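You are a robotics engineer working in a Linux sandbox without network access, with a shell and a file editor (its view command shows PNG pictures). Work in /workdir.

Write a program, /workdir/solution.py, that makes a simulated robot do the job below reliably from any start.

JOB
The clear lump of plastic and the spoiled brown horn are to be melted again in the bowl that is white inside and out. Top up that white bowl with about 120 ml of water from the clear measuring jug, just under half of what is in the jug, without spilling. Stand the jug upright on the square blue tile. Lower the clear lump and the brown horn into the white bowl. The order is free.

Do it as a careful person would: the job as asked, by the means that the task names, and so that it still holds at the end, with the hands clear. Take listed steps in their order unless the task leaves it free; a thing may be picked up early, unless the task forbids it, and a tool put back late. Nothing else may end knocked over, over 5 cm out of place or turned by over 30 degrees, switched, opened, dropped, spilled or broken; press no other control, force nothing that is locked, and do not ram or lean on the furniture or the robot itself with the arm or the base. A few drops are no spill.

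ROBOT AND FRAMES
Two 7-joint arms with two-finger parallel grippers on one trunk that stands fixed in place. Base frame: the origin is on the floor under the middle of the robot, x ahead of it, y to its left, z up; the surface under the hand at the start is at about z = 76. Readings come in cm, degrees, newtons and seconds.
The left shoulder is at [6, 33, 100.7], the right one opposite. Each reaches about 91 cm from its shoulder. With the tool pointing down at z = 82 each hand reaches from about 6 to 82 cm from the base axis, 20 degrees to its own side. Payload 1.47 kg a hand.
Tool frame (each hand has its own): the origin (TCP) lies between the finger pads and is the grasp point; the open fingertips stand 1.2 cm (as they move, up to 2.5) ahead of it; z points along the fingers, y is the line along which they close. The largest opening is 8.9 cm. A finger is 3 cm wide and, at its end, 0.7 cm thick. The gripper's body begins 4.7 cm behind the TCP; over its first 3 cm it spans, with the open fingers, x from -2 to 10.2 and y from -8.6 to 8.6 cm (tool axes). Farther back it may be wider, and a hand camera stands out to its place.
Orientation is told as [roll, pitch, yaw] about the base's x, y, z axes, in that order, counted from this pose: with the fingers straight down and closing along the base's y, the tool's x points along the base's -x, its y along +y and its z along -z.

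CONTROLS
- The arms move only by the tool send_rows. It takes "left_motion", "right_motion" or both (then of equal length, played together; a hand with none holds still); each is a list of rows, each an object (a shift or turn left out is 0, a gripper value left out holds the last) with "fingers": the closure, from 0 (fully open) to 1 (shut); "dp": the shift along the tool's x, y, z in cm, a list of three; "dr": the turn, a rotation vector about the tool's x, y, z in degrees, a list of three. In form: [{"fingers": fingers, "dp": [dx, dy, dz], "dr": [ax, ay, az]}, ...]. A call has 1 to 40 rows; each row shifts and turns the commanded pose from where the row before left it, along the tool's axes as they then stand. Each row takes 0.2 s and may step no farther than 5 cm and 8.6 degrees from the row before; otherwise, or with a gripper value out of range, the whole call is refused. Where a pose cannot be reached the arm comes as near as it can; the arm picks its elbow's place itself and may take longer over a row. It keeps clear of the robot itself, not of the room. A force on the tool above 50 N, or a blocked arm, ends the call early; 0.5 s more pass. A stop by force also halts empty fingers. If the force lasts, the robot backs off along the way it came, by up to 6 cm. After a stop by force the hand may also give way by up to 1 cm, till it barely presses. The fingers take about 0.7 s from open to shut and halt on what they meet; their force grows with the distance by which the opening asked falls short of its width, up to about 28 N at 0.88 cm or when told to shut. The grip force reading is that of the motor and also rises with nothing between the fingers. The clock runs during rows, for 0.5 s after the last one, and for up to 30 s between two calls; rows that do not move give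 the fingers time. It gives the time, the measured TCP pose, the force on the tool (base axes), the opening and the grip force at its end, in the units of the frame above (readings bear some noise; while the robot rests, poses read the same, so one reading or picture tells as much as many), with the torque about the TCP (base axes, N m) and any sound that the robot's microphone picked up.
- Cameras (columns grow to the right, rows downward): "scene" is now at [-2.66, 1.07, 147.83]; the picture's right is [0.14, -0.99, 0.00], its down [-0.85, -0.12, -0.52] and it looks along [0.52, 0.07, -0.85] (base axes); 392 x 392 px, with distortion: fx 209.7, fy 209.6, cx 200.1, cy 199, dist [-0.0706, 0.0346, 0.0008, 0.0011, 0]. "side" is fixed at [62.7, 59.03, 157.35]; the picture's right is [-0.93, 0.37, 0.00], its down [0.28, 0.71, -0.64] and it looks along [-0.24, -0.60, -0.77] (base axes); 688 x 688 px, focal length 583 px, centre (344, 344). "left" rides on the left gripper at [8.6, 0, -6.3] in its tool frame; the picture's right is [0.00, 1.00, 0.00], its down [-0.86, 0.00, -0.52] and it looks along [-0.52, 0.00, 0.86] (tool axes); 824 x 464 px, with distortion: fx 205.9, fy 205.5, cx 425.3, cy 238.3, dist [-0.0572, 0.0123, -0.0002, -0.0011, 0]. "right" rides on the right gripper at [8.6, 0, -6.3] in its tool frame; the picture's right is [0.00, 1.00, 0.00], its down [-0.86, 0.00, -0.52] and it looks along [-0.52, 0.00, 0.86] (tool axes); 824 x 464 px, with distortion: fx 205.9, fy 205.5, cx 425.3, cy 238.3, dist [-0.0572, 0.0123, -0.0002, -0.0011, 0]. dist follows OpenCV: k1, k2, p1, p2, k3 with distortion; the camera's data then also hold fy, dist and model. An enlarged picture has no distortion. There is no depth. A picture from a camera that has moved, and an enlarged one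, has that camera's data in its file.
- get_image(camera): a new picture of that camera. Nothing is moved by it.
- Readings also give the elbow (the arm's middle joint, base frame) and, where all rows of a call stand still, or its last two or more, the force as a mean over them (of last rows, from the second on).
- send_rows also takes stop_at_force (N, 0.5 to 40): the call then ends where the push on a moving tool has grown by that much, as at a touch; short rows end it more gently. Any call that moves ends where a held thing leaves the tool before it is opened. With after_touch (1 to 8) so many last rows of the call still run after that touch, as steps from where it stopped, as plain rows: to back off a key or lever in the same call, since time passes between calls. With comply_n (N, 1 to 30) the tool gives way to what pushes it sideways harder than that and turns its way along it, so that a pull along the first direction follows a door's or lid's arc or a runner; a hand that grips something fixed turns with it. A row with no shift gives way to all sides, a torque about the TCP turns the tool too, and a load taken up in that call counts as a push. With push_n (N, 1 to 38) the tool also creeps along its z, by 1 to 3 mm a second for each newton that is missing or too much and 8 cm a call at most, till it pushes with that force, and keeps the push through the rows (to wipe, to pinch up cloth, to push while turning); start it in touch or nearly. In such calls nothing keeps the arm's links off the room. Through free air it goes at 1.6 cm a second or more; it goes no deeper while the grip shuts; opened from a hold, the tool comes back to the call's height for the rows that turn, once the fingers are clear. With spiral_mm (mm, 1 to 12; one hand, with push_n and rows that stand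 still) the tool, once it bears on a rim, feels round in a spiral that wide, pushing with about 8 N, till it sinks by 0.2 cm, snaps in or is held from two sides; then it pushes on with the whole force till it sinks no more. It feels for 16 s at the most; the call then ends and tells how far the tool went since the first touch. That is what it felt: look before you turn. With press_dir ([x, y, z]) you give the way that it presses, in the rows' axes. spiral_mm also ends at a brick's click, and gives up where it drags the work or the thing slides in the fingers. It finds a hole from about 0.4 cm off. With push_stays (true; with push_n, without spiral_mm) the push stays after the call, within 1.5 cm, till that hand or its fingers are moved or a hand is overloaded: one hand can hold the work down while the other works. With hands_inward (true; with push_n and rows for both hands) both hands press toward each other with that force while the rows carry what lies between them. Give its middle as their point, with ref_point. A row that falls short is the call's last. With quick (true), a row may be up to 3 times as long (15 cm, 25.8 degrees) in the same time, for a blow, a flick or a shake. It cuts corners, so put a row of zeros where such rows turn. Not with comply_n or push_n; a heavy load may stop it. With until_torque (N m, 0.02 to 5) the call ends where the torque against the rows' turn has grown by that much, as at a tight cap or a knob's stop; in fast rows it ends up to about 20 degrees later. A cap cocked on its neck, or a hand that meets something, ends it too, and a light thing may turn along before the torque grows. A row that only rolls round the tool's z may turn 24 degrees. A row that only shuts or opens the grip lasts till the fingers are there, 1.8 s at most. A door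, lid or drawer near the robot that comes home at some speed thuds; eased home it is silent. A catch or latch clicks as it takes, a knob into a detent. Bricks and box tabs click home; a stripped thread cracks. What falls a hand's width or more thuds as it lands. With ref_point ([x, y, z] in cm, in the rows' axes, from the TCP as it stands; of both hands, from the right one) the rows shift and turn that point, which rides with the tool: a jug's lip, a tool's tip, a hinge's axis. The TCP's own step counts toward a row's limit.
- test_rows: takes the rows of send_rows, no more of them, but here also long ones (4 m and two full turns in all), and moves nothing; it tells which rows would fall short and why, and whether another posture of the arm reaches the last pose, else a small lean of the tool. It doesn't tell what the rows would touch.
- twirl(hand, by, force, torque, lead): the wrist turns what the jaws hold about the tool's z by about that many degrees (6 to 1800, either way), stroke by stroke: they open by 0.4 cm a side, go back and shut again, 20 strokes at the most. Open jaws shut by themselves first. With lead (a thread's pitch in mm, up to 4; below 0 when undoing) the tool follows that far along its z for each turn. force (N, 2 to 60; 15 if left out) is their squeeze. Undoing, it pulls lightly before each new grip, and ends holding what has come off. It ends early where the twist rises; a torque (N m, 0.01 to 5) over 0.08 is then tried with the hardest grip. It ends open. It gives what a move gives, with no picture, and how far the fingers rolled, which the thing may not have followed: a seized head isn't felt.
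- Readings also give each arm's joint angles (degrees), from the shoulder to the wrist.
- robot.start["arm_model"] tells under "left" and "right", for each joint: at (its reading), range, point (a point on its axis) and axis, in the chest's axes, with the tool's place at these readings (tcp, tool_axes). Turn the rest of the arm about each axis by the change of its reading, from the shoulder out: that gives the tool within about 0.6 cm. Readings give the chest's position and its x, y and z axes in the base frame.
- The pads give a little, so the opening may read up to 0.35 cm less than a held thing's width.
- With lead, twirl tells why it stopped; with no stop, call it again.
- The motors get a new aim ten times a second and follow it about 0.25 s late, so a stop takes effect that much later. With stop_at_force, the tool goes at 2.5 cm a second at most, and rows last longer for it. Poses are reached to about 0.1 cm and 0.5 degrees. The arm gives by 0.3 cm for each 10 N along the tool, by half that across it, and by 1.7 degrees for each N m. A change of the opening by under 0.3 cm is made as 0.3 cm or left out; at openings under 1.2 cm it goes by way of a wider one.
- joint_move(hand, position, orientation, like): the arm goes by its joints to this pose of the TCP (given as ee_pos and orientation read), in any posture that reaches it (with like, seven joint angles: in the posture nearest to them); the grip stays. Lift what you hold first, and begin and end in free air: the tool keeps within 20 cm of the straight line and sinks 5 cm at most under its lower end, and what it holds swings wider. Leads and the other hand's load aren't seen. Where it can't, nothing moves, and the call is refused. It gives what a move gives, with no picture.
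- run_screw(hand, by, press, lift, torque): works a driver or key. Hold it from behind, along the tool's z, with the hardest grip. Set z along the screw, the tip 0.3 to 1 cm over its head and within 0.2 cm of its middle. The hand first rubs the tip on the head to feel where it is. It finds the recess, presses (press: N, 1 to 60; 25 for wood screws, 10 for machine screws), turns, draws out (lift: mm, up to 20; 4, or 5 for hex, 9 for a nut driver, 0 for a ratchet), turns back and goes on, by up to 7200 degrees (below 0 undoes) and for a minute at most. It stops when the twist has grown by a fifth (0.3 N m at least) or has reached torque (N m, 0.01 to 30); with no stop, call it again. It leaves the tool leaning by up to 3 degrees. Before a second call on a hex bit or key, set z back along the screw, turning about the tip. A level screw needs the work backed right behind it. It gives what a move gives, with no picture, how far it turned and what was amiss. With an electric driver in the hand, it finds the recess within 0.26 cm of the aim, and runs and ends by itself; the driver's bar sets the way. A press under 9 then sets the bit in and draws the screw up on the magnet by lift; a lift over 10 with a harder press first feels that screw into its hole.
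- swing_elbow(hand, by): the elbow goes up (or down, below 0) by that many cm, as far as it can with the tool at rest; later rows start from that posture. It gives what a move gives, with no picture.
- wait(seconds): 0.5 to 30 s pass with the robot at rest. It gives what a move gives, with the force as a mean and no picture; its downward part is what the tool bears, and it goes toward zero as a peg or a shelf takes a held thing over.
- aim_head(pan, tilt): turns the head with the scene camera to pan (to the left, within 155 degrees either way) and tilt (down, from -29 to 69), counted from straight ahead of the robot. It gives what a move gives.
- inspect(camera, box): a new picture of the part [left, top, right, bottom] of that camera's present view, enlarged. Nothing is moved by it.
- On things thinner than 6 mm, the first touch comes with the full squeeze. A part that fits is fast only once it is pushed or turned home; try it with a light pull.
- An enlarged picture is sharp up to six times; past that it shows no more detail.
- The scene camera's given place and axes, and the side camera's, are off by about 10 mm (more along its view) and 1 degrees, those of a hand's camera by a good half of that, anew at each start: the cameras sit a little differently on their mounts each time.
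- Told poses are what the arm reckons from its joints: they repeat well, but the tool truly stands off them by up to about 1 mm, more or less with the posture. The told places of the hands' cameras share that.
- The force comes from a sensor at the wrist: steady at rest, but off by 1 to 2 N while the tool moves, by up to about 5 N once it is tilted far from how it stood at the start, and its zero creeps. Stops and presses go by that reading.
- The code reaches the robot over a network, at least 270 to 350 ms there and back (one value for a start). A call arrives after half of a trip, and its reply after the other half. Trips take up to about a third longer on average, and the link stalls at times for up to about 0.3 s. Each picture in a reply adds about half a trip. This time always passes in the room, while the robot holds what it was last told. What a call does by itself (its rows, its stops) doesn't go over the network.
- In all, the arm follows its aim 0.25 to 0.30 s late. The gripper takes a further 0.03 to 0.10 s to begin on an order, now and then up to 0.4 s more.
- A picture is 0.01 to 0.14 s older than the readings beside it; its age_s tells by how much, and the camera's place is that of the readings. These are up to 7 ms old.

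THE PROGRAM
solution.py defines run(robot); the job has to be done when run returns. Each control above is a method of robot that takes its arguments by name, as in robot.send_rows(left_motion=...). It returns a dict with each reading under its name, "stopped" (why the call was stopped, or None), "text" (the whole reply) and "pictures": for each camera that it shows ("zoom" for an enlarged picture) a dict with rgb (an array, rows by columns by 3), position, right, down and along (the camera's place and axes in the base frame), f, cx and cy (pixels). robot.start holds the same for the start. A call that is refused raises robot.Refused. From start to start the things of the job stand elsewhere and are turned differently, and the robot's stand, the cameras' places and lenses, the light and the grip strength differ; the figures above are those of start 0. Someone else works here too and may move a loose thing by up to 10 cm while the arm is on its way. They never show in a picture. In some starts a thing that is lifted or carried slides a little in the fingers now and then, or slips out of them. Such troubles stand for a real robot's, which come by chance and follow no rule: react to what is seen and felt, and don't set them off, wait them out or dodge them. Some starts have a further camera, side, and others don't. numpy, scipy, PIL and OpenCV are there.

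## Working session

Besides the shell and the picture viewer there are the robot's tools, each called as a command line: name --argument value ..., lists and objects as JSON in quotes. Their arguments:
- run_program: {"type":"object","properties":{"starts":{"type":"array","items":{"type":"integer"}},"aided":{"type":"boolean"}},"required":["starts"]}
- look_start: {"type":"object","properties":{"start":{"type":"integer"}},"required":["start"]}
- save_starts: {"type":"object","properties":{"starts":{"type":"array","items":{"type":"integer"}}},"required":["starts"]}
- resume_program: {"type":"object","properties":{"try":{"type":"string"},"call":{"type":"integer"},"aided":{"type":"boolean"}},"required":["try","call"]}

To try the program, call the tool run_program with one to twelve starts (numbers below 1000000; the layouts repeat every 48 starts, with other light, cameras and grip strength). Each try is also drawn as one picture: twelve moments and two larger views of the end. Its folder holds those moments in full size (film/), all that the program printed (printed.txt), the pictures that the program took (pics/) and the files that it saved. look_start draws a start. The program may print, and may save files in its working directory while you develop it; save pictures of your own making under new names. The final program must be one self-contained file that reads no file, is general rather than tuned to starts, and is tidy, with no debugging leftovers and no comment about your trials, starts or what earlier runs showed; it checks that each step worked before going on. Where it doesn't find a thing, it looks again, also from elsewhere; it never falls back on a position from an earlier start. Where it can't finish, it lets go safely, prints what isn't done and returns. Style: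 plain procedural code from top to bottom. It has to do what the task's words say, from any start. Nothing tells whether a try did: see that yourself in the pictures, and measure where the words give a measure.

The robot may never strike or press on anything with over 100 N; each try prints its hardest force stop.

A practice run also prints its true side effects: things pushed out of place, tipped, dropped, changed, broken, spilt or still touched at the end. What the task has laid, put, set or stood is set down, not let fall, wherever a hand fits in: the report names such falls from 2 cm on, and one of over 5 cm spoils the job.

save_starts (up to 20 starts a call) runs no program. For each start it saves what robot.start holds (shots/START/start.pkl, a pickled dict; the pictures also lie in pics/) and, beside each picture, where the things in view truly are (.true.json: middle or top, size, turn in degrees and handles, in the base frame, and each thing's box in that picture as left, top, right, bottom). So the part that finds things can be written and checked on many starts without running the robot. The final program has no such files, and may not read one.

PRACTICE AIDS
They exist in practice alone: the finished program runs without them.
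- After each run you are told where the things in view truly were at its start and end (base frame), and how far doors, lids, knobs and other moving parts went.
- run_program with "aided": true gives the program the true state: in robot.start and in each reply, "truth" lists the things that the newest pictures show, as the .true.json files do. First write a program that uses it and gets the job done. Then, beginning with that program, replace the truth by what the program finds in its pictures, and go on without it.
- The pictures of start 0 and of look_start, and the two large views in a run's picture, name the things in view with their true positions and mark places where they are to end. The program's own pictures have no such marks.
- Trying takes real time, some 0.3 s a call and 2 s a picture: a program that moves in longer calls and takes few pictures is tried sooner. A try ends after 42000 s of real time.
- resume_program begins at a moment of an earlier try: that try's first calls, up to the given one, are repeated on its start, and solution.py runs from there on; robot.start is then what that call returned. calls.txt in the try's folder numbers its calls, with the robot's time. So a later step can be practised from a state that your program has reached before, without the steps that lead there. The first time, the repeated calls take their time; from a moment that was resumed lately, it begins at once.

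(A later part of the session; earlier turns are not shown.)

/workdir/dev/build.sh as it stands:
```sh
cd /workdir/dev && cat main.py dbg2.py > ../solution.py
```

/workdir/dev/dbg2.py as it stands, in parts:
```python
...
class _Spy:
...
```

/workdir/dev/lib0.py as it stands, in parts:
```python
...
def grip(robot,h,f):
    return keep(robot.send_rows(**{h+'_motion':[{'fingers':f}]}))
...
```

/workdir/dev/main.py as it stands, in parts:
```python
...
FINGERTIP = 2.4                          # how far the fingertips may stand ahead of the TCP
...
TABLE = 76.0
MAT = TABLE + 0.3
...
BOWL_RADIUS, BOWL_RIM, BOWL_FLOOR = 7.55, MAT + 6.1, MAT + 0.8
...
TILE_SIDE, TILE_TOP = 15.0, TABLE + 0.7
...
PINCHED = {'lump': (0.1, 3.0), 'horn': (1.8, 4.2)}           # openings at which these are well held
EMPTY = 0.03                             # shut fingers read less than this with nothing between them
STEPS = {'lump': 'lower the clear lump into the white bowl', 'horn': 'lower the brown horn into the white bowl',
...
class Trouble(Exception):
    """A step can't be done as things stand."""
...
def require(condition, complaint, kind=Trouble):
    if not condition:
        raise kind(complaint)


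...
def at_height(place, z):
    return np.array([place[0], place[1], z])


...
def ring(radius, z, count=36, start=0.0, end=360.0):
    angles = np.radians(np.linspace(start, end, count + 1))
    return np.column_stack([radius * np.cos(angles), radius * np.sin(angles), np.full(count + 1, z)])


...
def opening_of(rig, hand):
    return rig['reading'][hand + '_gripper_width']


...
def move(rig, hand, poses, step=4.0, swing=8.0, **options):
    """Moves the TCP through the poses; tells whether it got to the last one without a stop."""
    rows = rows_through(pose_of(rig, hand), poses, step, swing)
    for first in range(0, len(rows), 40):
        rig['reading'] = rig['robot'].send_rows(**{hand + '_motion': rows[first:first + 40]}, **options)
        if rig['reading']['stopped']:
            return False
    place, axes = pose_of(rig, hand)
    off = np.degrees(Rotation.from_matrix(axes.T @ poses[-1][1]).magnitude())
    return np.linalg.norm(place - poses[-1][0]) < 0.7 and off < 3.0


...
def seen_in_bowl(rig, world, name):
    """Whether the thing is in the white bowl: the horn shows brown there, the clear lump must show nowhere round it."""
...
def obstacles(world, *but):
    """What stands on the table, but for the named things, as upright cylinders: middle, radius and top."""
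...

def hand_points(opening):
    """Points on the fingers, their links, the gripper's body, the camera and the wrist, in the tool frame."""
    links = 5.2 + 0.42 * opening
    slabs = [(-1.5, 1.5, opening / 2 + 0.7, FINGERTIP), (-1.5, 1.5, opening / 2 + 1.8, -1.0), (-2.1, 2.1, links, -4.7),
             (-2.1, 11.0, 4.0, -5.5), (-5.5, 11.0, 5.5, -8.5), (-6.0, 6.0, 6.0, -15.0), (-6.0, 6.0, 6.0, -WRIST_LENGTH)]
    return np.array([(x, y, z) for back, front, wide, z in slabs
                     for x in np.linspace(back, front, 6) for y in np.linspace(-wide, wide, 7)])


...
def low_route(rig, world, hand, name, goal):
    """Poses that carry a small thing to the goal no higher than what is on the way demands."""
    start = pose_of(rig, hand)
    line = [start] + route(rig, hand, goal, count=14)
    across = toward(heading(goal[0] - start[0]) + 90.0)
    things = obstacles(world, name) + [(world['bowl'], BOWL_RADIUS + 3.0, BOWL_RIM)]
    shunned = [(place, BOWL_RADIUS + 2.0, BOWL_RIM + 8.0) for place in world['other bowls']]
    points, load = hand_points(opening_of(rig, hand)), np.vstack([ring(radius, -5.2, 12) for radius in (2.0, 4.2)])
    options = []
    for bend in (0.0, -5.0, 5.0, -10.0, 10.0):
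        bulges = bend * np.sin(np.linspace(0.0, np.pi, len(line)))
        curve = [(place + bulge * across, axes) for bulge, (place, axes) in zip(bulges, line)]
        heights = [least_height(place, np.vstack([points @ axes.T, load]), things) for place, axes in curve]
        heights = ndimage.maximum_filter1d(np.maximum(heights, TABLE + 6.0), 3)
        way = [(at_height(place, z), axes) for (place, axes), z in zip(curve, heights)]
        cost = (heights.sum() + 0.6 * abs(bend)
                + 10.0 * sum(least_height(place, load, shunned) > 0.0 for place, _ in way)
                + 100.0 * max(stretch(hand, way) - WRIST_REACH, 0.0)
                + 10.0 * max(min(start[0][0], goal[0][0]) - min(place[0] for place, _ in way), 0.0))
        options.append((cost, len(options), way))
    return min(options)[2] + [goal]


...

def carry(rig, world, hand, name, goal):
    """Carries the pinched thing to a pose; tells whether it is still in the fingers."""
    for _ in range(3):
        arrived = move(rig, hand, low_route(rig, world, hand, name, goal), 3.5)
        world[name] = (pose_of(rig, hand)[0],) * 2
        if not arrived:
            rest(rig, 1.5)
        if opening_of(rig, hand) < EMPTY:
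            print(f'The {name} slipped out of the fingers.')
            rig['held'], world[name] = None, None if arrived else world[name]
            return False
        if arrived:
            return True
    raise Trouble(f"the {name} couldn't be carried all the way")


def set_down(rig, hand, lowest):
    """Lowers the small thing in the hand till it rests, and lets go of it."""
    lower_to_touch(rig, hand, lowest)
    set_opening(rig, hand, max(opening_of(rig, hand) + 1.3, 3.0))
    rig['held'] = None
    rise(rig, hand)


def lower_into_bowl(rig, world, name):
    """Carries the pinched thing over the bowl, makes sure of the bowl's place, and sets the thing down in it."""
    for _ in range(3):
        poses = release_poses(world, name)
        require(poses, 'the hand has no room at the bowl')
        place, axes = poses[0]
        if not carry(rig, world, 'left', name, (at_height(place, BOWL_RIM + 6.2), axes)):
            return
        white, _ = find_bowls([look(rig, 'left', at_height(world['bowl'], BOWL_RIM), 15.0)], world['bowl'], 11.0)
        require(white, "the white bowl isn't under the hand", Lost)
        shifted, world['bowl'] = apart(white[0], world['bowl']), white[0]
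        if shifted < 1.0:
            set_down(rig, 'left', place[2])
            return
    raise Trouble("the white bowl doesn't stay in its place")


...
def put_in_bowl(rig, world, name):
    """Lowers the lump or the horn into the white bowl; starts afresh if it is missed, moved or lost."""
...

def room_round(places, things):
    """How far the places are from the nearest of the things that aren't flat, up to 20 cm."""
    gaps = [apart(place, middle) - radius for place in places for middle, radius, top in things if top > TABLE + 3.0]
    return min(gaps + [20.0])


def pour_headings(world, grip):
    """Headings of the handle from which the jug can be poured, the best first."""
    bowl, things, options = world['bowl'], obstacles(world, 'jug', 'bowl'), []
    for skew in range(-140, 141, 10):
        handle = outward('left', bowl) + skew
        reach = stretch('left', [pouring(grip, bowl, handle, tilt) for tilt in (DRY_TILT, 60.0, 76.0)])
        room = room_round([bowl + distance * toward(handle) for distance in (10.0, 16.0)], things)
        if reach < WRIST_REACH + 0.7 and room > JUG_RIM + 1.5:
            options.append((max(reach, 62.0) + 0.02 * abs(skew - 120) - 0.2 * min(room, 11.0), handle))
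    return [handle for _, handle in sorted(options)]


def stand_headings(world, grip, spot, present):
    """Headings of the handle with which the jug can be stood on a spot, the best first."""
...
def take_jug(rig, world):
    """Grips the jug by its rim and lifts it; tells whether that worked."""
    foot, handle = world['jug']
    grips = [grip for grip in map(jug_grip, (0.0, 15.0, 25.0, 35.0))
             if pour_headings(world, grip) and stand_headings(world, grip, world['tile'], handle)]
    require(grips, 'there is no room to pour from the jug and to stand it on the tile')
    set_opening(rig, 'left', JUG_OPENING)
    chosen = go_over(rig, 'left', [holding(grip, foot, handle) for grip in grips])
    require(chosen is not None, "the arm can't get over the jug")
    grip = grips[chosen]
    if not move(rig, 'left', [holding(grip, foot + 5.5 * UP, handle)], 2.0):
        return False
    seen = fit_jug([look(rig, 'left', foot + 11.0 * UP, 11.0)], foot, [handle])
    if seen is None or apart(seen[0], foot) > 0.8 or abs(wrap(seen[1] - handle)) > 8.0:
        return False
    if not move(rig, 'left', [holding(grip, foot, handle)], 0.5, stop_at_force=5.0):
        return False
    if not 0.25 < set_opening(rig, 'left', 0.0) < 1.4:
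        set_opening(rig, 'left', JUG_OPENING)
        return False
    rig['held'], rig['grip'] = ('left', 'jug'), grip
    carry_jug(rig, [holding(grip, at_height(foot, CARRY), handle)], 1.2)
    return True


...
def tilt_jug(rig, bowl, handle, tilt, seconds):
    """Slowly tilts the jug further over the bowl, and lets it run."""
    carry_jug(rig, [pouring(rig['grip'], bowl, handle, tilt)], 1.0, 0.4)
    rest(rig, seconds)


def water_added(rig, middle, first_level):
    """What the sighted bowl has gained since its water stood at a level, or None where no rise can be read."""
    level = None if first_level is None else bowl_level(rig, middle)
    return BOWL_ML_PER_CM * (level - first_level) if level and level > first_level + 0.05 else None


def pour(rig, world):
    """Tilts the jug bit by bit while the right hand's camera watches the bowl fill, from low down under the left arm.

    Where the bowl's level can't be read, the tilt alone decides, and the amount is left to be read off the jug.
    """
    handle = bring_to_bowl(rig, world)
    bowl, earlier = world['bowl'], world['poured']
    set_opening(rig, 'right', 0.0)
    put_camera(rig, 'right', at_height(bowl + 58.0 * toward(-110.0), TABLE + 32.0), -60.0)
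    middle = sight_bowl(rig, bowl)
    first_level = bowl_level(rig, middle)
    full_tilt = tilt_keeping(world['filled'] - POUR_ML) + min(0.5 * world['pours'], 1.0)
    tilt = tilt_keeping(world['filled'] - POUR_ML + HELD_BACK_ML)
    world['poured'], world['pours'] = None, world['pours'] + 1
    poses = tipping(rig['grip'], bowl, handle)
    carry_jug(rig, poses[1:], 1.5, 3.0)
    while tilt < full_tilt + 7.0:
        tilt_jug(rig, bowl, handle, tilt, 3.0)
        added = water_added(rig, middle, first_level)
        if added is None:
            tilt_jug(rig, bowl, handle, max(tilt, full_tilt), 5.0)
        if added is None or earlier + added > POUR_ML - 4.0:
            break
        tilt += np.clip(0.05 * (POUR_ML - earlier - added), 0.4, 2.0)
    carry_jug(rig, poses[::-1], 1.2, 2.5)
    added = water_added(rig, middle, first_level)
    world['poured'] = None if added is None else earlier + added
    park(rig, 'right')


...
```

View /tmp/b.png

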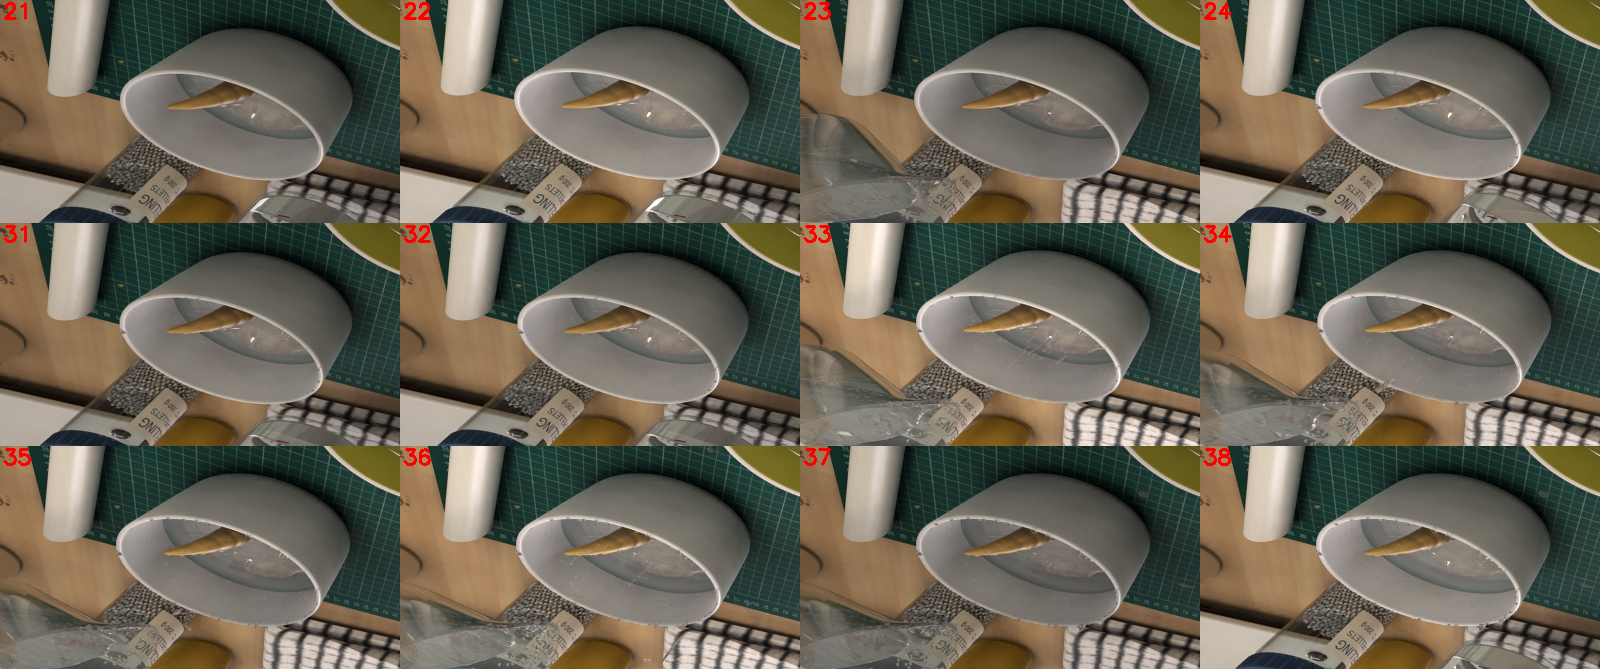

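```bash
cd /workdir && python3 - <<'EOF'
p='dev/main.py'; s=open(p).read()
def rep(a,b):
    global s
    assert s.count(a)==1,(s.count(a),a)
    s=s.replace(a,b)
rep('''EMPTY = 0.03 ''','''HANG = {'lump': 5.2, 'horn': 7.2}        # how far below the TCP these may hang once they have slid in the fingers
EMPTY = 0.03 ''')
rep('''    points, load = hand_points(opening_of(rig, hand)), np.vstack([ring(radius, -5.2, 12) for radius in (2.0, 4.2)])
''','''    points = hand_points(opening_of(rig, hand))
    load = np.vstack([ring(radius, -HANG[name], 12) for radius in (2.0, 4.2)])
''')
rep("(at_height(place, BOWL_RIM + 6.2), axes)","(at_height(place, BOWL_RIM + HANG[name] + 1.0), axes)")
# set_down before carry, room_round with the other clearance helpers
i=s.index('def set_down('); j=s.index('def lower_into_bowl('); sd=s[i:j]; s=s[:i]+s[j:]
rep('def carry(rig, world, hand, name, goal):',sd+'def carry(rig, world, hand, name, goal):')
i=s.index('def room_round('); j=s.index('def pour_headings('); rr=s[i:j]; s=s[:i]+s[j:]
rep('def hand_points(opening):',rr+'def hand_points(opening):')
rep('''    """Carries the pinched thing to a pose; tells whether it is still in the fingers."""
''','''    """Carries the pinched thing to a pose; tells whether it is still in the fingers.

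    If it slides and is caught again on the way, it is set down for a new grip, where there is room for that.
    """
''')
rep('''        if arrived:
            return True
    raise Trouble(f"the {name} couldn't''','''        if arrived:
            return True
        if room_round([world[name][0]], obstacles(world, name)) > 7.0:
            print(f'Setting the {name} down for a new grip.')
            set_down(rig, hand, TABLE + FINGERTIP)
            return False
    raise Trouble(f"the {name} couldn't''')
rep('''        if added is None:
            tilt_jug(rig, bowl, handle, max(tilt, full_tilt), 5.0)
        if added is None or''','''        if added is None:
            tilt = max(tilt, full_tilt)
            tilt_jug(rig, bowl, handle, tilt, 5.0)
            added = water_added(rig, middle, first_level)
        if added is None or''')
rep('''    """Grips the jug by its rim and lifts it; tells whether that worked."""
    foot, handle = world['jug']
    grips = [grip for grip in map(jug_grip, (0.0, 15.0, 25.0, 35.0))
             if pour_headings(world, grip) and stand_headings(world, grip, world['tile'], handle)]
    require(grips, 'there is no room to pour from the jug and to stand it on the tile')
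''','''    """Grips the jug by its rim and lifts it; tells whether that worked.

    Where no grip serves both to pour and to reach the tile, one that pours is taken first.
    """
    foot, handle = world['jug']
    grips = [grip for grip in map(jug_grip, (0.0, 15.0, 25.0, 35.0))
             if 'water' in world['done'] or pour_headings(world, grip)]
    to_tile = [grip for grip in grips if stand_headings(world, grip, world['tile'], handle)]
    grips = to_tile if to_tile or 'water' in world['done'] else grips
    require(grips, 'there is no room to pour from the jug or to stand it on the tile')
''')
open(p,'w').write(s)
EOF
awk 'length>120{print FILENAME": "FNR}' dev/main.py; diff dev/main_v23.py dev/main.py | grep -c '^[<>]'; for r in 023_start105 021_start38 023_start108 023_start121; do echo $r; sed -n 36,80p runs/$r/calls.txt | sed 's/ s / /; s/send_rows/mv/' | paste -sd'|'; done; grep -h "left the tool" runs/0*/printed.txt | cut -c1-140 | head -20
```

```text
58
023_start105
36 85.3 mv|37 85.6 inspect|38 87.1 mv|39 90.3 mv|40 90.7 inspect|41 92.5 mv|42 93.0 test_rows|43 94.5 mv|44 96.0 mv|45 96.3 inspect|46 102.0 mv|47 103.5 mv|48 106.1 mv|49 108.4 wait|50 110.7 mv|51 114.0 mv|52 114.3 inspect|53 117.8 mv|54 118.1 inspect|55 119.6 mv|56 119.9 inspect|57 121.8 mv|58 122.2 test_rows|59 123.8 mv|60 125.3 mv|61 125.7 inspect|62 131.6 mv|63 133.8 mv|64 138.2 mv|65 138.5 inspect|66 144.4 mv|67 145.8 mv|68 148.2 mv|69 150.5 mv|70 150.9 inspect|71 153.5 mv|72 153.8 inspect|73 156.1 mv|74 156.5 inspect|75 159.4 mv|76 161.9 joint_move|77 162.2 inspect|78 165.1 mv|79 165.5 test_rows|80 168.2 mv
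021_start38
36 83.2 inspect|37 84.9 mv|38 88.4 mv|39 88.7 inspect|40 90.8 mv|41 91.1 test_rows|42 94.0 mv|43 95.7 mv|44 96.0 inspect|45 101.7 mv|46 103.8 mv|47 105.7 mv|48 108.0 wait|49 110.3 mv|50 114.0 mv|51 114.3 inspect|52 117.6 mv|53 118.0 inspect|54 119.7 mv|55 120.1 test_rows|56 121.7 mv|57 123.4 mv|58 123.8 inspect|59 129.5 mv|60 130.8 mv|61 137.1 mv|62 137.4 inspect|63 142.5 mv|64 143.8 mv|65 146.1 mv|66 147.8 mv|67 148.1 inspect|68 151.4 mv|69 151.8 inspect|70 153.8 mv|71 154.2 inspect|72 156.3 mv|73 158.8 joint_move|74 159.1 inspect|75 161.9 mv|76 162.2 test_rows|77 165.1 mv|78 166.4 mv|79 166.7 inspect|80 170.4 mv
023_start108
36 83.4 inspect|37 85.1 mv|38 88.4 mv|39 91.7 mv|40 92.0 inspect|41 94.9 mv|42 97.3 mv|43 97.7 test_rows|44 103.2 mv|45 105.5 mv|46 105.9 inspect|47 111.6 mv|48 113.1 mv|49 114.6 mv|50 117.1 mv|51 122.0 mv|52 124.8 mv|53 125.2 inspect|54 127.5 mv|55 127.8 inspect|56 130.5 mv|57 131.7 mv|58 132.1 test_rows|59 138.0 mv|60 140.5 mv|61 140.8 inspect|62 146.6 mv|63 148.1 mv|64 155.2 mv|65 155.6 inspect|66 161.2 mv|67 162.5 mv|68 165.0 mv|69 166.5 mv|70 166.8 inspect|71 170.1 mv|72 170.4 inspect|73 172.5 mv|74 172.9 inspect|75 175.1 mv|76 175.5 inspect|77 178.0 mv|78 178.4 test_rows|79 182.1 mv|80 183.3 mv
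023_start121
36 81.7 mv|37 82.1 inspect|38 84.0 mv|39 84.3 test_rows|40 87.6 mv|41 89.1 mv|42 89.5 inspect|43 95.1 mv|44 96.6 mv|45 101.0 mv|46 101.3 inspect|47 107.1 mv|48 108.3 mv|49 110.8 mv|50 112.5 mv|51 112.9 inspect|52 116.3 mv|53 118.7 joint_move|54 119.1 inspect|55 121.1 mv|56 121.5 inspect|57 123.5 mv|58 125.5 joint_move|59 125.9 inspect|60 128.7 mv|61 129.1 test_rows|62 131.1 mv|63 132.3 mv|64 132.7 inspect|65 136.3 mv|66 137.8 mv|67 140.3 mv|68 140.6 test_rows|69 147.6 mv|70 148.0 inspect|71 150.8 mv|72 152.9 mv|73 153.3 inspect|74 154.0 inspect|75 159.6 mv|76 167.2 mv|77 171.0 wait|78 171.4 inspect|79 173.5 mv|80 177.4 wait
stopped left stopped in row 6 (left hand): the held thing left the tool; the commanded pose is now the  [42.81, 3.7, 88.58] [-0.5, -0.1, -0.
stopped right stopped in row 5 (right hand): the held thing left the tool; the commanded pose is now the [28.31, -18.34, 88.55] [0.1, 0.1, -
SHORT 44 carry left stopped in row 6 (left hand): the held thing left the tool; the commanded pose i [53.9,6.8,82.0] [78.6,17.4,87.9] [34,23
SHORT 45 carry left stopped in row 5 (left hand): the held thing left the tool; the commanded pose i [52.4,2.5,82.2] [78.6,17.4,88.6] [35,25
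SHORT 53 carry left stopped in row 5 (left hand): the held thing left the tool; the commanded pose i [32.7,-12.3,82.0] [58.7,20.9,88.6] [45,
SHORT 45 carry left stopped in row 17 (left hand): the held thing left the tool; the commanded pose  [48.6,-0.1,82.0] [58.7,21.0,88.6] [34,2
SHORT 47 carry left stopped in row 6 (left hand): the held thing left the tool; the commanded pose i [46.0,1.2,82.0] [68.1,17.2,88.6] [32,20
SHORT 46 carry left stopped in row 8 (left hand): the held thing left the tool; the commanded pose i [42.2,0.7,82.0] [75.9,14.6,88.6] [45,14
{'t': 120.0, 'left_ee_pos': [51.89, -4.12, 82.18], 'left_orientation': [2.0, 1.7, -155.3], 'left_gripper_width': 2.05, 'left_gripper_force':
{'t': 126.8, 'left_ee_pos': [72.32, 5.73, 88.61], 'left_orientation': [-0.2, 10.1, 159.4], 'left_gripper_width': 0.0, 'left_gripper_force': 
```

```bash
cd /workdir && cat > dev/exp6.py <<'EOF'

@_wrap
def _stand_headings(old, world, grip, spot, present):
    if world['bowl'][0] > 76 and world['bowl'][1] > 10 and 'water' not in world['done'] and spot is world['tile']:
        return []
    return old(world, grip, spot, present)
EOF
sh dev/build.sh && cat dev/exp6.py >> solution.py && python3 -c "import ast;ast.parse(open('solution.py').read())"
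```

```text
(no output)
```

run_program --starts '[111,114,105,38]' --aided true

```text
start 111: the program ran to its end; ended at 270 s after 125 calls; force stops 0; side effects: none; picture: runs/026_start111/film.png
truly, at the start (base frame, cm): measuring jug middle [40.4, 23.9, 83.2], turned -28.0 degrees; white bowl middle [73.1, 7.8, 79.3], turned -45.0 degrees; ceramic tile top [45.0, -33.0, 76.7], turned -95.0 degrees; plastic lump middle [46.5, -5.0, 76.5]; painted horn middle [44.4, -19.0, 79.2], turned -94.0 degrees; ceramic tile middle [45.0, -33.0, 76.3], turned -90.0 degrees
truly, at the end (base frame, cm): measuring jug middle [44.8, -32.7, 83.9], turned 74.0 degrees; white bowl middle [73.1, 7.8, 79.3], turned -45.0 degrees; ceramic tile top [45.0, -33.0, 76.7], turned -95.0 degrees; plastic lump middle [73.7, 7.3, 77.9]; painted horn middle [75.3, 4.5, 80.5], turned -126.0 degrees; checked tea towel middle [70.3, 38.3, 77.1], its own corners [[58.9, 46.7, 76.3], [58.7, 45.7, 76.9], [58.1, 45.1, 77.5], [60.0, 47.0, 77.8]], 26% lying open; slotted spoon middle [73.8, 53.5, 77.2], turned 5.0 degrees; spoon middle [66.5, 60.5, 76.9], turned -9.0 degrees
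truly, parts that move: heat gun switch slides from 0 (shut) to 10 (open) mm: 0 at the start, 0 to 0 on the way, 0 at the end; thermometer button slides from 0 (shut) to 2 (open) mm: -0 at the start, -0 to -0 on the way, -0 at the end
jug: err 0.2 -0.20 filled 249.56 gone 0.00 off tile 57.74 pics 3
pinch lump l True at [46.5,-5.1] err 0.1 z 78.63 lean 0 w 0.63
  touch set_down 0.72 w 0.40
pinch horn l True at [44.0,-19.2] err 0.5 z 79.10 lean 0 w 3.23
  touch set_down 1.86 w 3.23
jug: err 0.2 -0.80 filled 251.16 gone 0.00 off tile 57.76 pics 3
  pour 0.4:2.5 68.4:2.88 69.5:3.02 71.8:3.26 72.7:3.37 0.1:3.36 ml 121.26
  touch stand_jug 2.15 w 0.56
jug: err 0.2 -0.80 filled 251.16 gone 124.21 off tile 3.91 pics 3
  touch stand_jug 1.49 w 0.69
jug: err 0.2 -1.10 filled 251.16 gone 114.94 off tile 1.29 pics 3
Done, with about 121 ml poured.
calls 125 pics 37

start 114: the program ran to its end; ended at 303 s after 137 calls; force stops 0; side effects: none; picture: runs/026_start114/film.png
truly, at the start (base frame, cm): measuring jug middle [42.3, 26.6, 83.2], turned -176.0 degrees; white bowl middle [77.3, 13.1, 79.3], turned -14.0 degrees; ceramic tile top [40.0, -33.0, 76.7], turned -95.0 degrees; plastic lump middle [41.5, -5.0, 76.5]; painted horn middle [29.3, -7.2, 79.2], turned 163.0 degrees; ceramic tile middle [40.0, -33.0, 76.3], turned -90.0 degrees; green bowl middle [65.7, -12.0, 79.3], turned -90.0 degrees
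truly, at the end (base frame, cm): measuring jug middle [40.5, -31.8, 83.9], turned 65.0 degrees; white bowl middle [77.3, 13.1, 79.3], turned -14.0 degrees; ceramic tile top [40.0, -33.0, 76.7], turned -95.0 degrees; plastic lump middle [77.2, 15.1, 78.4]; painted horn middle [77.9, 10.4, 80.0], turned -131.0 degrees; checked tea towel middle [65.3, 38.3, 77.1], its own corners [[53.9, 46.7, 76.3], [53.7, 45.7, 76.9], [53.1, 45.1, 77.5], [55.0, 47.0, 77.8]], 26% lying open; slotted spoon middle [68.8, 53.5, 77.2], turned 5.0 degrees; spoon middle [61.5, 60.5, 76.9], turned -9.0 degrees; probe thermometer middle [54.0, -67.0, 76.8], turned -90.0 degrees; ceramic tile middle [40.0, -33.0, 76.3], turned -90.0 degrees
truly, parts that move: thermometer button slides from 0 (shut) to 2 (open) mm: -0 at the start, -0 to -0 on the way, -0 at the end; dial turns from 0 (shut) to 355 (open) degrees: 0 at the start, 0 to 0 on the way, 0 at the end; kitchen scale tare button slides from 0 (shut) to 2 (open) mm: -0 at the start, -0 to -0 on the way, -0 at the end
jug: err 0.2 -0.20 filled 251.16 gone 0.00 off tile 59.71 pics 3
pinch lump l True at [41.5,-5.1] err 0.1 z 78.65 lean 0 w 0.69
  touch set_down 0.79 w 0.40
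pinch horn l False at [29.4,-6.9] err 7.5 z 88.13 lean 0 w 6.01
pinch horn l True at [28.3,-14.5] err 0.2 z 79.07 lean 0 w 3.23
  touch set_down 1.19 w 3.23
jug: err 0.2 -0.40 filled 251.16 gone 0.00 off tile 59.71 pics 3
  pour 0.4:2.49 67.9:2.87 70.0:3.14 71.1:3.31 71.5:3.36 0.5:3.36 ml 122.67
Leaving the jug for now: the arm can't take the jug there.
  touch stand_jug 2.46 w 0.49
jug: err 0.2 0.60 filled 251.16 gone 110.29 off tile 59.40 pics 3
  touch stand_jug 1.19 w 0.63
jug: err 0.1 -1.50 filled 251.16 gone 118.03 off tile 0.34 pics 3
Done, with about 123 ml poured.
calls 137 pics 38

start 105: the program ran to its end; ended at 259 s after 120 calls; force stops 0; side effects: none; picture: runs/026_start105/film.png
truly, at the start (base frame, cm): measuring jug middle [27.2, 33.8, 83.2], turned -29.0 degrees; white bowl middle [59.0, 15.9, 79.3], turned 27.0 degrees; ceramic tile top [35.0, -28.0, 76.7], turned -95.0 degrees; plastic lump middle [36.5, 0.0, 76.5]; painted horn middle [22.2, -16.1, 79.2], turned 166.0 degrees; ceramic tile middle [35.0, -28.0, 76.3], turned -90.0 degrees; green bowl middle [60.7, -7.0, 79.3], turned -90.0 degrees
truly, at the end (base frame, cm): measuring jug middle [36.0, -27.3, 83.9], turned 33.0 degrees; white bowl middle [59.0, 15.9, 79.3], turned 27.0 degrees; ceramic tile top [35.0, -28.0, 76.7], turned -95.0 degrees; plastic lump middle [61.5, 16.1, 78.2]; painted horn middle [58.6, 13.5, 80.0], turned -144.0 degrees; checked tea towel middle [60.3, 43.3, 77.1], its own corners [[48.9, 51.7, 76.3], [48.7, 50.7, 76.9], [48.1, 50.1, 77.5], [50.0, 52.0, 77.8]], 26% lying open; slotted spoon middle [63.8, 58.5, 77.2], turned 5.0 degrees; probe thermometer middle [49.0, -62.0, 76.8], turned -90.0 degrees; spoon middle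 [56.5, 65.5, 76.9], turned -9.0 degrees; heat gun switch middle [56.5, -65.0, 82.2], slid to 0.0 (shut 0.0, open 1.0); pellet jar lid middle [82.0, 38.5, 84.2], turned -90.0 degrees; heat gun middle [56.5, -66.2, 78.9], turned 90.0 degrees; weighing cup middle [78.5, 49.0, 78.5], turned -90.0 degrees
truly, parts that move: thermometer button slides from 0 (shut) to 2 (open) mm: -0 at the start, -0 to -0 on the way, -0 at the end; heat gun switch slides from 0 (shut) to 10 (open) mm: 0 at the start, 0 to 0 on the way, 0 at the end
jug: err 0.2 0.50 filled 251.16 gone 0.00 off tile 63.10 pics 3
pinch lump l True at [36.5,-0.0] err 0.1 z 78.78 lean 0 w 0.59
  touch set_down 0.76 w 0.43
pinch horn l True at [22.3,-15.7] err 0.4 z 79.14 lean 0 w 3.21
SHORT 48 carry left stopped in row 12 (left hand): the held thing left the tool; the commanded pose  [30.4,2.6,81.8] [58.5,13.6,90.6] [40,0,11,145,0,35,2]
The horn slipped out of the fingers.
NOT SEEN in bowl horn 34.6
pinch horn l True at [29.7,-2.0] err 0.3 z 79.24 lean 0 w 3.16
  touch set_down 0.96 w 3.16
jug: err 0.2 0.50 filled 251.16 gone 0.00 off tile 63.07 pics 3
  pour 0.2:2.61 67.7:2.97 69.8:3.21 72.1:3.45 0.2:3.43 ml 115.62
  touch stand_jug 2.03 w 0.51
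SHORT 113 put_camera left  [19.3,-26.0,106.3] [18.7,-26.1,106.7] [-74,-34,133,63,25,91,4]
jug: err 0.1 0.50 filled 251.16 gone 118.03 off tile 0.28 pics 3
Done, with about 116 ml poured.
calls 120 pics 35

start 38: the program ran to its end; ended at 270 s after 124 calls; force stops 0; side effects: none; picture: runs/026_start38/film.png
truly, at the start (base frame, cm): measuring jug middle [42.5, 35.1, 83.2], turned -63.0 degrees; white bowl middle [79.5, 18.6, 79.3], turned 52.0 degrees; ceramic tile top [45.0, -23.0, 76.7], turned -95.0 degrees; plastic lump middle [46.5, 5.0, 76.5]; painted horn middle [32.9, -19.2, 79.2], turned 99.0 degrees; ceramic tile middle [45.0, -23.0, 76.3], turned -90.0 degrees
truly, at the end (base frame, cm): measuring jug middle [46.0, -22.3, 83.9], turned 35.0 degrees; white bowl middle [79.5, 18.6, 79.3], turned 53.0 degrees; ceramic tile top [45.0, -23.0, 76.7], turned -95.0 degrees; plastic lump middle [79.6, 20.7, 78.4]; painted horn middle [79.8, 16.7, 80.0], turned -146.0 degrees; checked tea towel middle [70.3, 48.3, 77.1], its own corners [[58.9, 56.7, 76.3], [58.6, 55.7, 76.9], [58.1, 55.1, 77.5], [60.0, 57.0, 77.8]], 26% lying open
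truly, parts that move: thermometer button slides from 0 (shut) to 2 (open) mm: -0 at the start, -0 to -0 on the way, -0 at the end; heat gun switch slides from 0 (shut) to 10 (open) mm: 0 at the start, 0 to 0 on the way, 0 at the end; kitchen scale tare button slides from 0 (shut) to 2 (open) mm: -0 at the start, -0 to -0 on the way, -0 at the end
jug: err 0.2 -0.40 filled 255.97 gone 0.00 off tile 59.38 pics 3
pinch lump l True at [46.6,5.0] err 0.1 z 78.74 lean 0 w 0.75
  touch set_down 0.94 w 0.41
pinch horn l True at [33.1,-19.0] err 0.3 z 79.06 lean 0 w 3.23
  touch set_down 1.30 w 3.23
jug: err 0.2 -0.40 filled 255.97 gone 0.00 off tile 59.40 pics 3
  pour 0.5:2.49 67.7:2.99 69.4:3.18 71.0:3.36 0.1:3.36 ml 122.67
Leaving the jug for now: the arm can't take the jug there.
  touch stand_jug 1.61 w 0.54
jug: err 0.2 0.90 filled 255.97 gone 122.84 off tile 59.21 pics 3
  touch stand_jug 1.63 w 0.61
jug: err 0.2 0.90 filled 255.97 gone 124.38 off tile 0.25 pics 3
Done, with about 123 ml poured.
calls 124 pics 35
```

```bash
cd /workdir && python3 - <<'EOF'
import pickle
c=pickle.load(open('runs/023_start111/cal.pkl','rb'))
m={h:v.round(4).tolist() for h,v in c['mount'].items()}; g={h:v.round(4).tolist() for h,v in c['gain'].items()}
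open('dev/exp7.py','w').write(f'''
_FIRST = [_STOP]
@_wrap
def _move(old, *a, **k):
    if _FIRST.pop() if _FIRST else False: return False
    return old(*a, **k)
def run(robot):
    robot = _Spy(robot); A = np.array
    rig = {{'robot': robot, 'reading': robot.start, 'held': ('left', 'horn'), 'grip': None,
           'mount': {{h: A(v) for h, v in {m}.items()}}, 'gain': {{h: A(v) for h, v in {g}.items()}}}}
    world = {{'done': {{'lump'}}, 'filled': 250., 'poured': 0., 'pours': 0, 'bowl': A([73.1, 7.8, MAT]), 'other bowls': [A([70.7, -12, MAT])],
             'tile': A([45, -33, TILE_TOP]), 'jug': (A([39., 24.6, TABLE]), -28.), 'lump': None, 'horn': (A([51.9, -4.1, 77.]),) * 2}}
    lower_into_bowl(rig, world, 'horn')
    if seen_in_bowl(rig, world, 'horn'): print('in bowl at once')
    else: put_in_bowl(rig, world, 'horn'); print(world['done'])
''')
EOF
sh dev/build.sh; echo "_STOP = True" >> solution.py; cat dev/exp7.py >> solution.py; python3 -c "import ast;ast.parse(open('solution.py').read())"
```

```text
(no output)
```

resume_program --try "023_start111" --call 57 --aided true

```text
start 111: the program crashed; ended at 130 s after 5 calls; force stops 0; side effects: none; picture: runs/027_start111/film.png
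truly, at the start (base frame, cm): measuring jug middle [40.4, 23.9, 83.2], turned -28.0 degrees; white bowl middle [73.1, 7.8, 79.3], turned -45.0 degrees; ceramic tile top [45.0, -33.0, 76.7], turned -95.0 degrees; plastic lump middle [46.5, -5.0, 76.5]; painted horn middle [44.4, -19.0, 79.2], turned -94.0 degrees; ceramic tile middle [45.0, -33.0, 76.3], turned -90.0 degrees
truly, at the end (base frame, cm): measuring jug middle [40.4, 23.9, 83.2], turned -28.0 degrees; white bowl middle [73.1, 7.8, 79.3], turned -45.0 degrees; ceramic tile top [45.0, -33.0, 76.7], turned -95.0 degrees; plastic lump middle [73.5, 8.7, 78.3]; painted horn middle [51.6, -4.5, 79.2], turned -84.0 degrees; green bowl middle [70.7, -12.0, 79.3], turned -90.0 degrees; cutting mat middle [79.0, -4.5, 76.1], turned -90.0 degrees; checked tea towel middle [70.3, 38.3, 77.1], its own corners [[58.9, 46.7, 76.3], [58.7, 45.7, 76.9], [58.1, 45.1, 77.5], [60.0, 47.0, 77.8]], 26% lying open; pellet jar lid middle [92.0, 33.5, 84.2], turned -90.0 degrees; plastic roller middle [96.7, 11.9, 77.6], turned -99.0 degrees; pellet jar middle [92.0, 33.5, 80.2], turned -90.0 degrees; thermometer button middle [59.0, -58.4, 77.6], slid to -0.0 (shut 0.0, open 0.2)
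truly, parts that move: thermometer button slides from 0 (shut) to 2 (open) mm: -0 at the start, -0 to -0 on the way, -0 at the end
Setting the horn down for a new grip.
  touch set_down 3.80 w 2.05
Traceback (most recent call last):
  File "solution.py", line 1452, in run
    if seen_in_bowl(rig, world, 'horn'): print('in bowl at once')
       ~~~~~~~~~~~~^^^^^^^^^^^^^^^^^^^^
  File "solution.py", line 1348, in <lambda>
    _G[f.__name__[1:]] = lambda *a, **k: f(old, *a, **k)
                                         ~^^^^^^^^^^^^^^
  File "solution.py", line 1406, in _seen_in_bowl
    ok = old(rig, world, name)
  File "solution.py", line 667, in seen_in_bowl
    picture = look(rig, 'left', at_height(world['bowl'], BOWL_RIM), 14.0)
  File "solution.py", line 1348, in <lambda>
    _G[f.__name__[1:]] = lambda *a, **k: f(old, *a, **k)
                                         ~^^^^^^^^^^^^^^
  File "solution.py", line 1370, in _look
    pic = old(rig, hand, middle, radius); p, R = pose_of(rig, hand)
  File "solution.py", line 321, in look
    camera = dict(rig['robot'].start['pictures'][hand], position=place + axes @ LENS,
                  ~~~~~~~~~~~~~~~~~~~~~~~~~~~~~~^^^^^^
KeyError: 'left'
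```

```bash
cd /workdir && sed -i "s/^    robot = _Spy(robot); A = np.array/    robot.start['pictures'] = {h: robot.get_image(camera=h)['pictures'][h] for h in ('left', 'right')}\n    robot = _Spy(robot); A = np.array/" dev/exp7.py && sh dev/build.sh; echo "_STOP = True" >> solution.py; cat dev/exp7.py >> solution.py; python3 -c "import ast;ast.parse(open('solution.py').read())"
```

```text
(no output)
```

resume_program --try "023_start111" --call 57 --aided true

```text
start 111: the program ran to its end; ended at 167 s after 24 calls; force stops 0; side effects: none; picture: runs/028_start111/film.png
truly, at the start (base frame, cm): measuring jug middle [40.4, 23.9, 83.2], turned -28.0 degrees; white bowl middle [73.1, 7.8, 79.3], turned -45.0 degrees; ceramic tile top [45.0, -33.0, 76.7], turned -95.0 degrees; plastic lump middle [46.5, -5.0, 76.5]; painted horn middle [44.4, -19.0, 79.2], turned -94.0 degrees; ceramic tile middle [45.0, -33.0, 76.3], turned -90.0 degrees
truly, at the end (base frame, cm): measuring jug middle [40.4, 23.9, 83.2], turned -28.0 degrees; white bowl middle [73.1, 7.8, 79.3], turned -45.0 degrees; ceramic tile top [45.0, -33.0, 76.7], turned -95.0 degrees; plastic lump middle [74.0, 9.8, 78.4]; painted horn middle [72.8, 5.6, 80.0], turned -151.0 degrees; green bowl middle [70.7, -12.0, 79.3], turned -90.0 degrees; cutting mat middle [79.0, -4.5, 76.1], turned -90.0 degrees; checked tea towel middle [70.3, 38.3, 77.1], its own corners [[58.9, 46.7, 76.3], [58.7, 45.7, 76.9], [58.1, 45.1, 77.5], [60.0, 47.0, 77.8]], 26% lying open; pellet jar lid middle [92.0, 33.5, 84.2], turned -90.0 degrees; plastic roller middle [96.7, 11.9, 77.6], turned -99.0 degrees; pellet jar middle [92.0, 33.5, 80.2], turned -90.0 degrees; thermometer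 button middle [59.0, -58.4, 77.6], slid to -0.0 (shut 0.0, open 0.2)
truly, parts that move: thermometer button slides from 0 (shut) to 2 (open) mm: -0 at the start, -0 to -0 on the way, -0 at the end
Setting the horn down for a new grip.
  touch set_down 3.80 w 2.05
NOT SEEN in bowl horn 24.8
pinch horn l True at [51.2,-4.7] err 0.4 z 79.09 lean 0 w 3.27
  touch set_down 1.09 w 3.27
{'horn', 'lump'}
```

```bash
cd /workdir && sed -i 's/^_STOP = True/_STOP = False/' solution.py && grep -c "^_STOP = False" solution.py
```

```text
1
```

resume_program --try "023_start111" --call 57 --aided true

```text
start 111: the program ran to its end; ended at 137 s after 9 calls; force stops 0; side effects: none; picture: runs/029_start111/film.png
truly, at the start (base frame, cm): measuring jug middle [40.4, 23.9, 83.2], turned -28.0 degrees; white bowl middle [73.1, 7.8, 79.3], turned -45.0 degrees; ceramic tile top [45.0, -33.0, 76.7], turned -95.0 degrees; plastic lump middle [46.5, -5.0, 76.5]; painted horn middle [44.4, -19.0, 79.2], turned -94.0 degrees; ceramic tile middle [45.0, -33.0, 76.3], turned -90.0 degrees
truly, at the end (base frame, cm): measuring jug middle [40.4, 23.9, 83.2], turned -28.0 degrees; white bowl middle [73.1, 7.8, 79.3], turned -45.0 degrees; ceramic tile top [45.0, -33.0, 76.7], turned -95.0 degrees; plastic lump middle [73.5, 8.6, 78.2]; painted horn middle [72.0, 5.8, 80.0], turned -127.0 degrees; cutting mat middle [79.0, -4.5, 76.1], turned -90.0 degrees; green bowl middle [70.7, -12.0, 79.3], turned -90.0 degrees; checked tea towel middle [70.3, 38.3, 77.1], its own corners [[58.9, 46.7, 76.3], [58.7, 45.7, 76.9], [58.1, 45.1, 77.5], [60.0, 47.0, 77.8]], 26% lying open; pellet jar lid middle [92.0, 33.5, 84.2], turned -90.0 degrees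; plastic roller middle [96.7, 11.9, 77.6], turned -99.0 degrees; pellet jar middle [92.0, 33.5, 80.2], turned -90.0 degrees; thermometer button middle [59.0, -58.4, 77.6], slid to -0.0 (shut 0.0, open 0.2)
truly, parts that move: thermometer button slides from 0 (shut) to 2 (open) mm: -0 at the start, -0 to -0 on the way, -0 at the end
  touch set_down 4.11 w 2.01
in bowl at once
```

```bash
cd /workdir && cp dev/main.py solution.py && python3 -c "import ast;ast.parse(open('solution.py').read())" && md5sum solution.py && grep -c "_wrap\|truth\|open(" solution.py
```

```text
4695378d83c18b26cf397f4dff6ad6ee  solution.py
0
```

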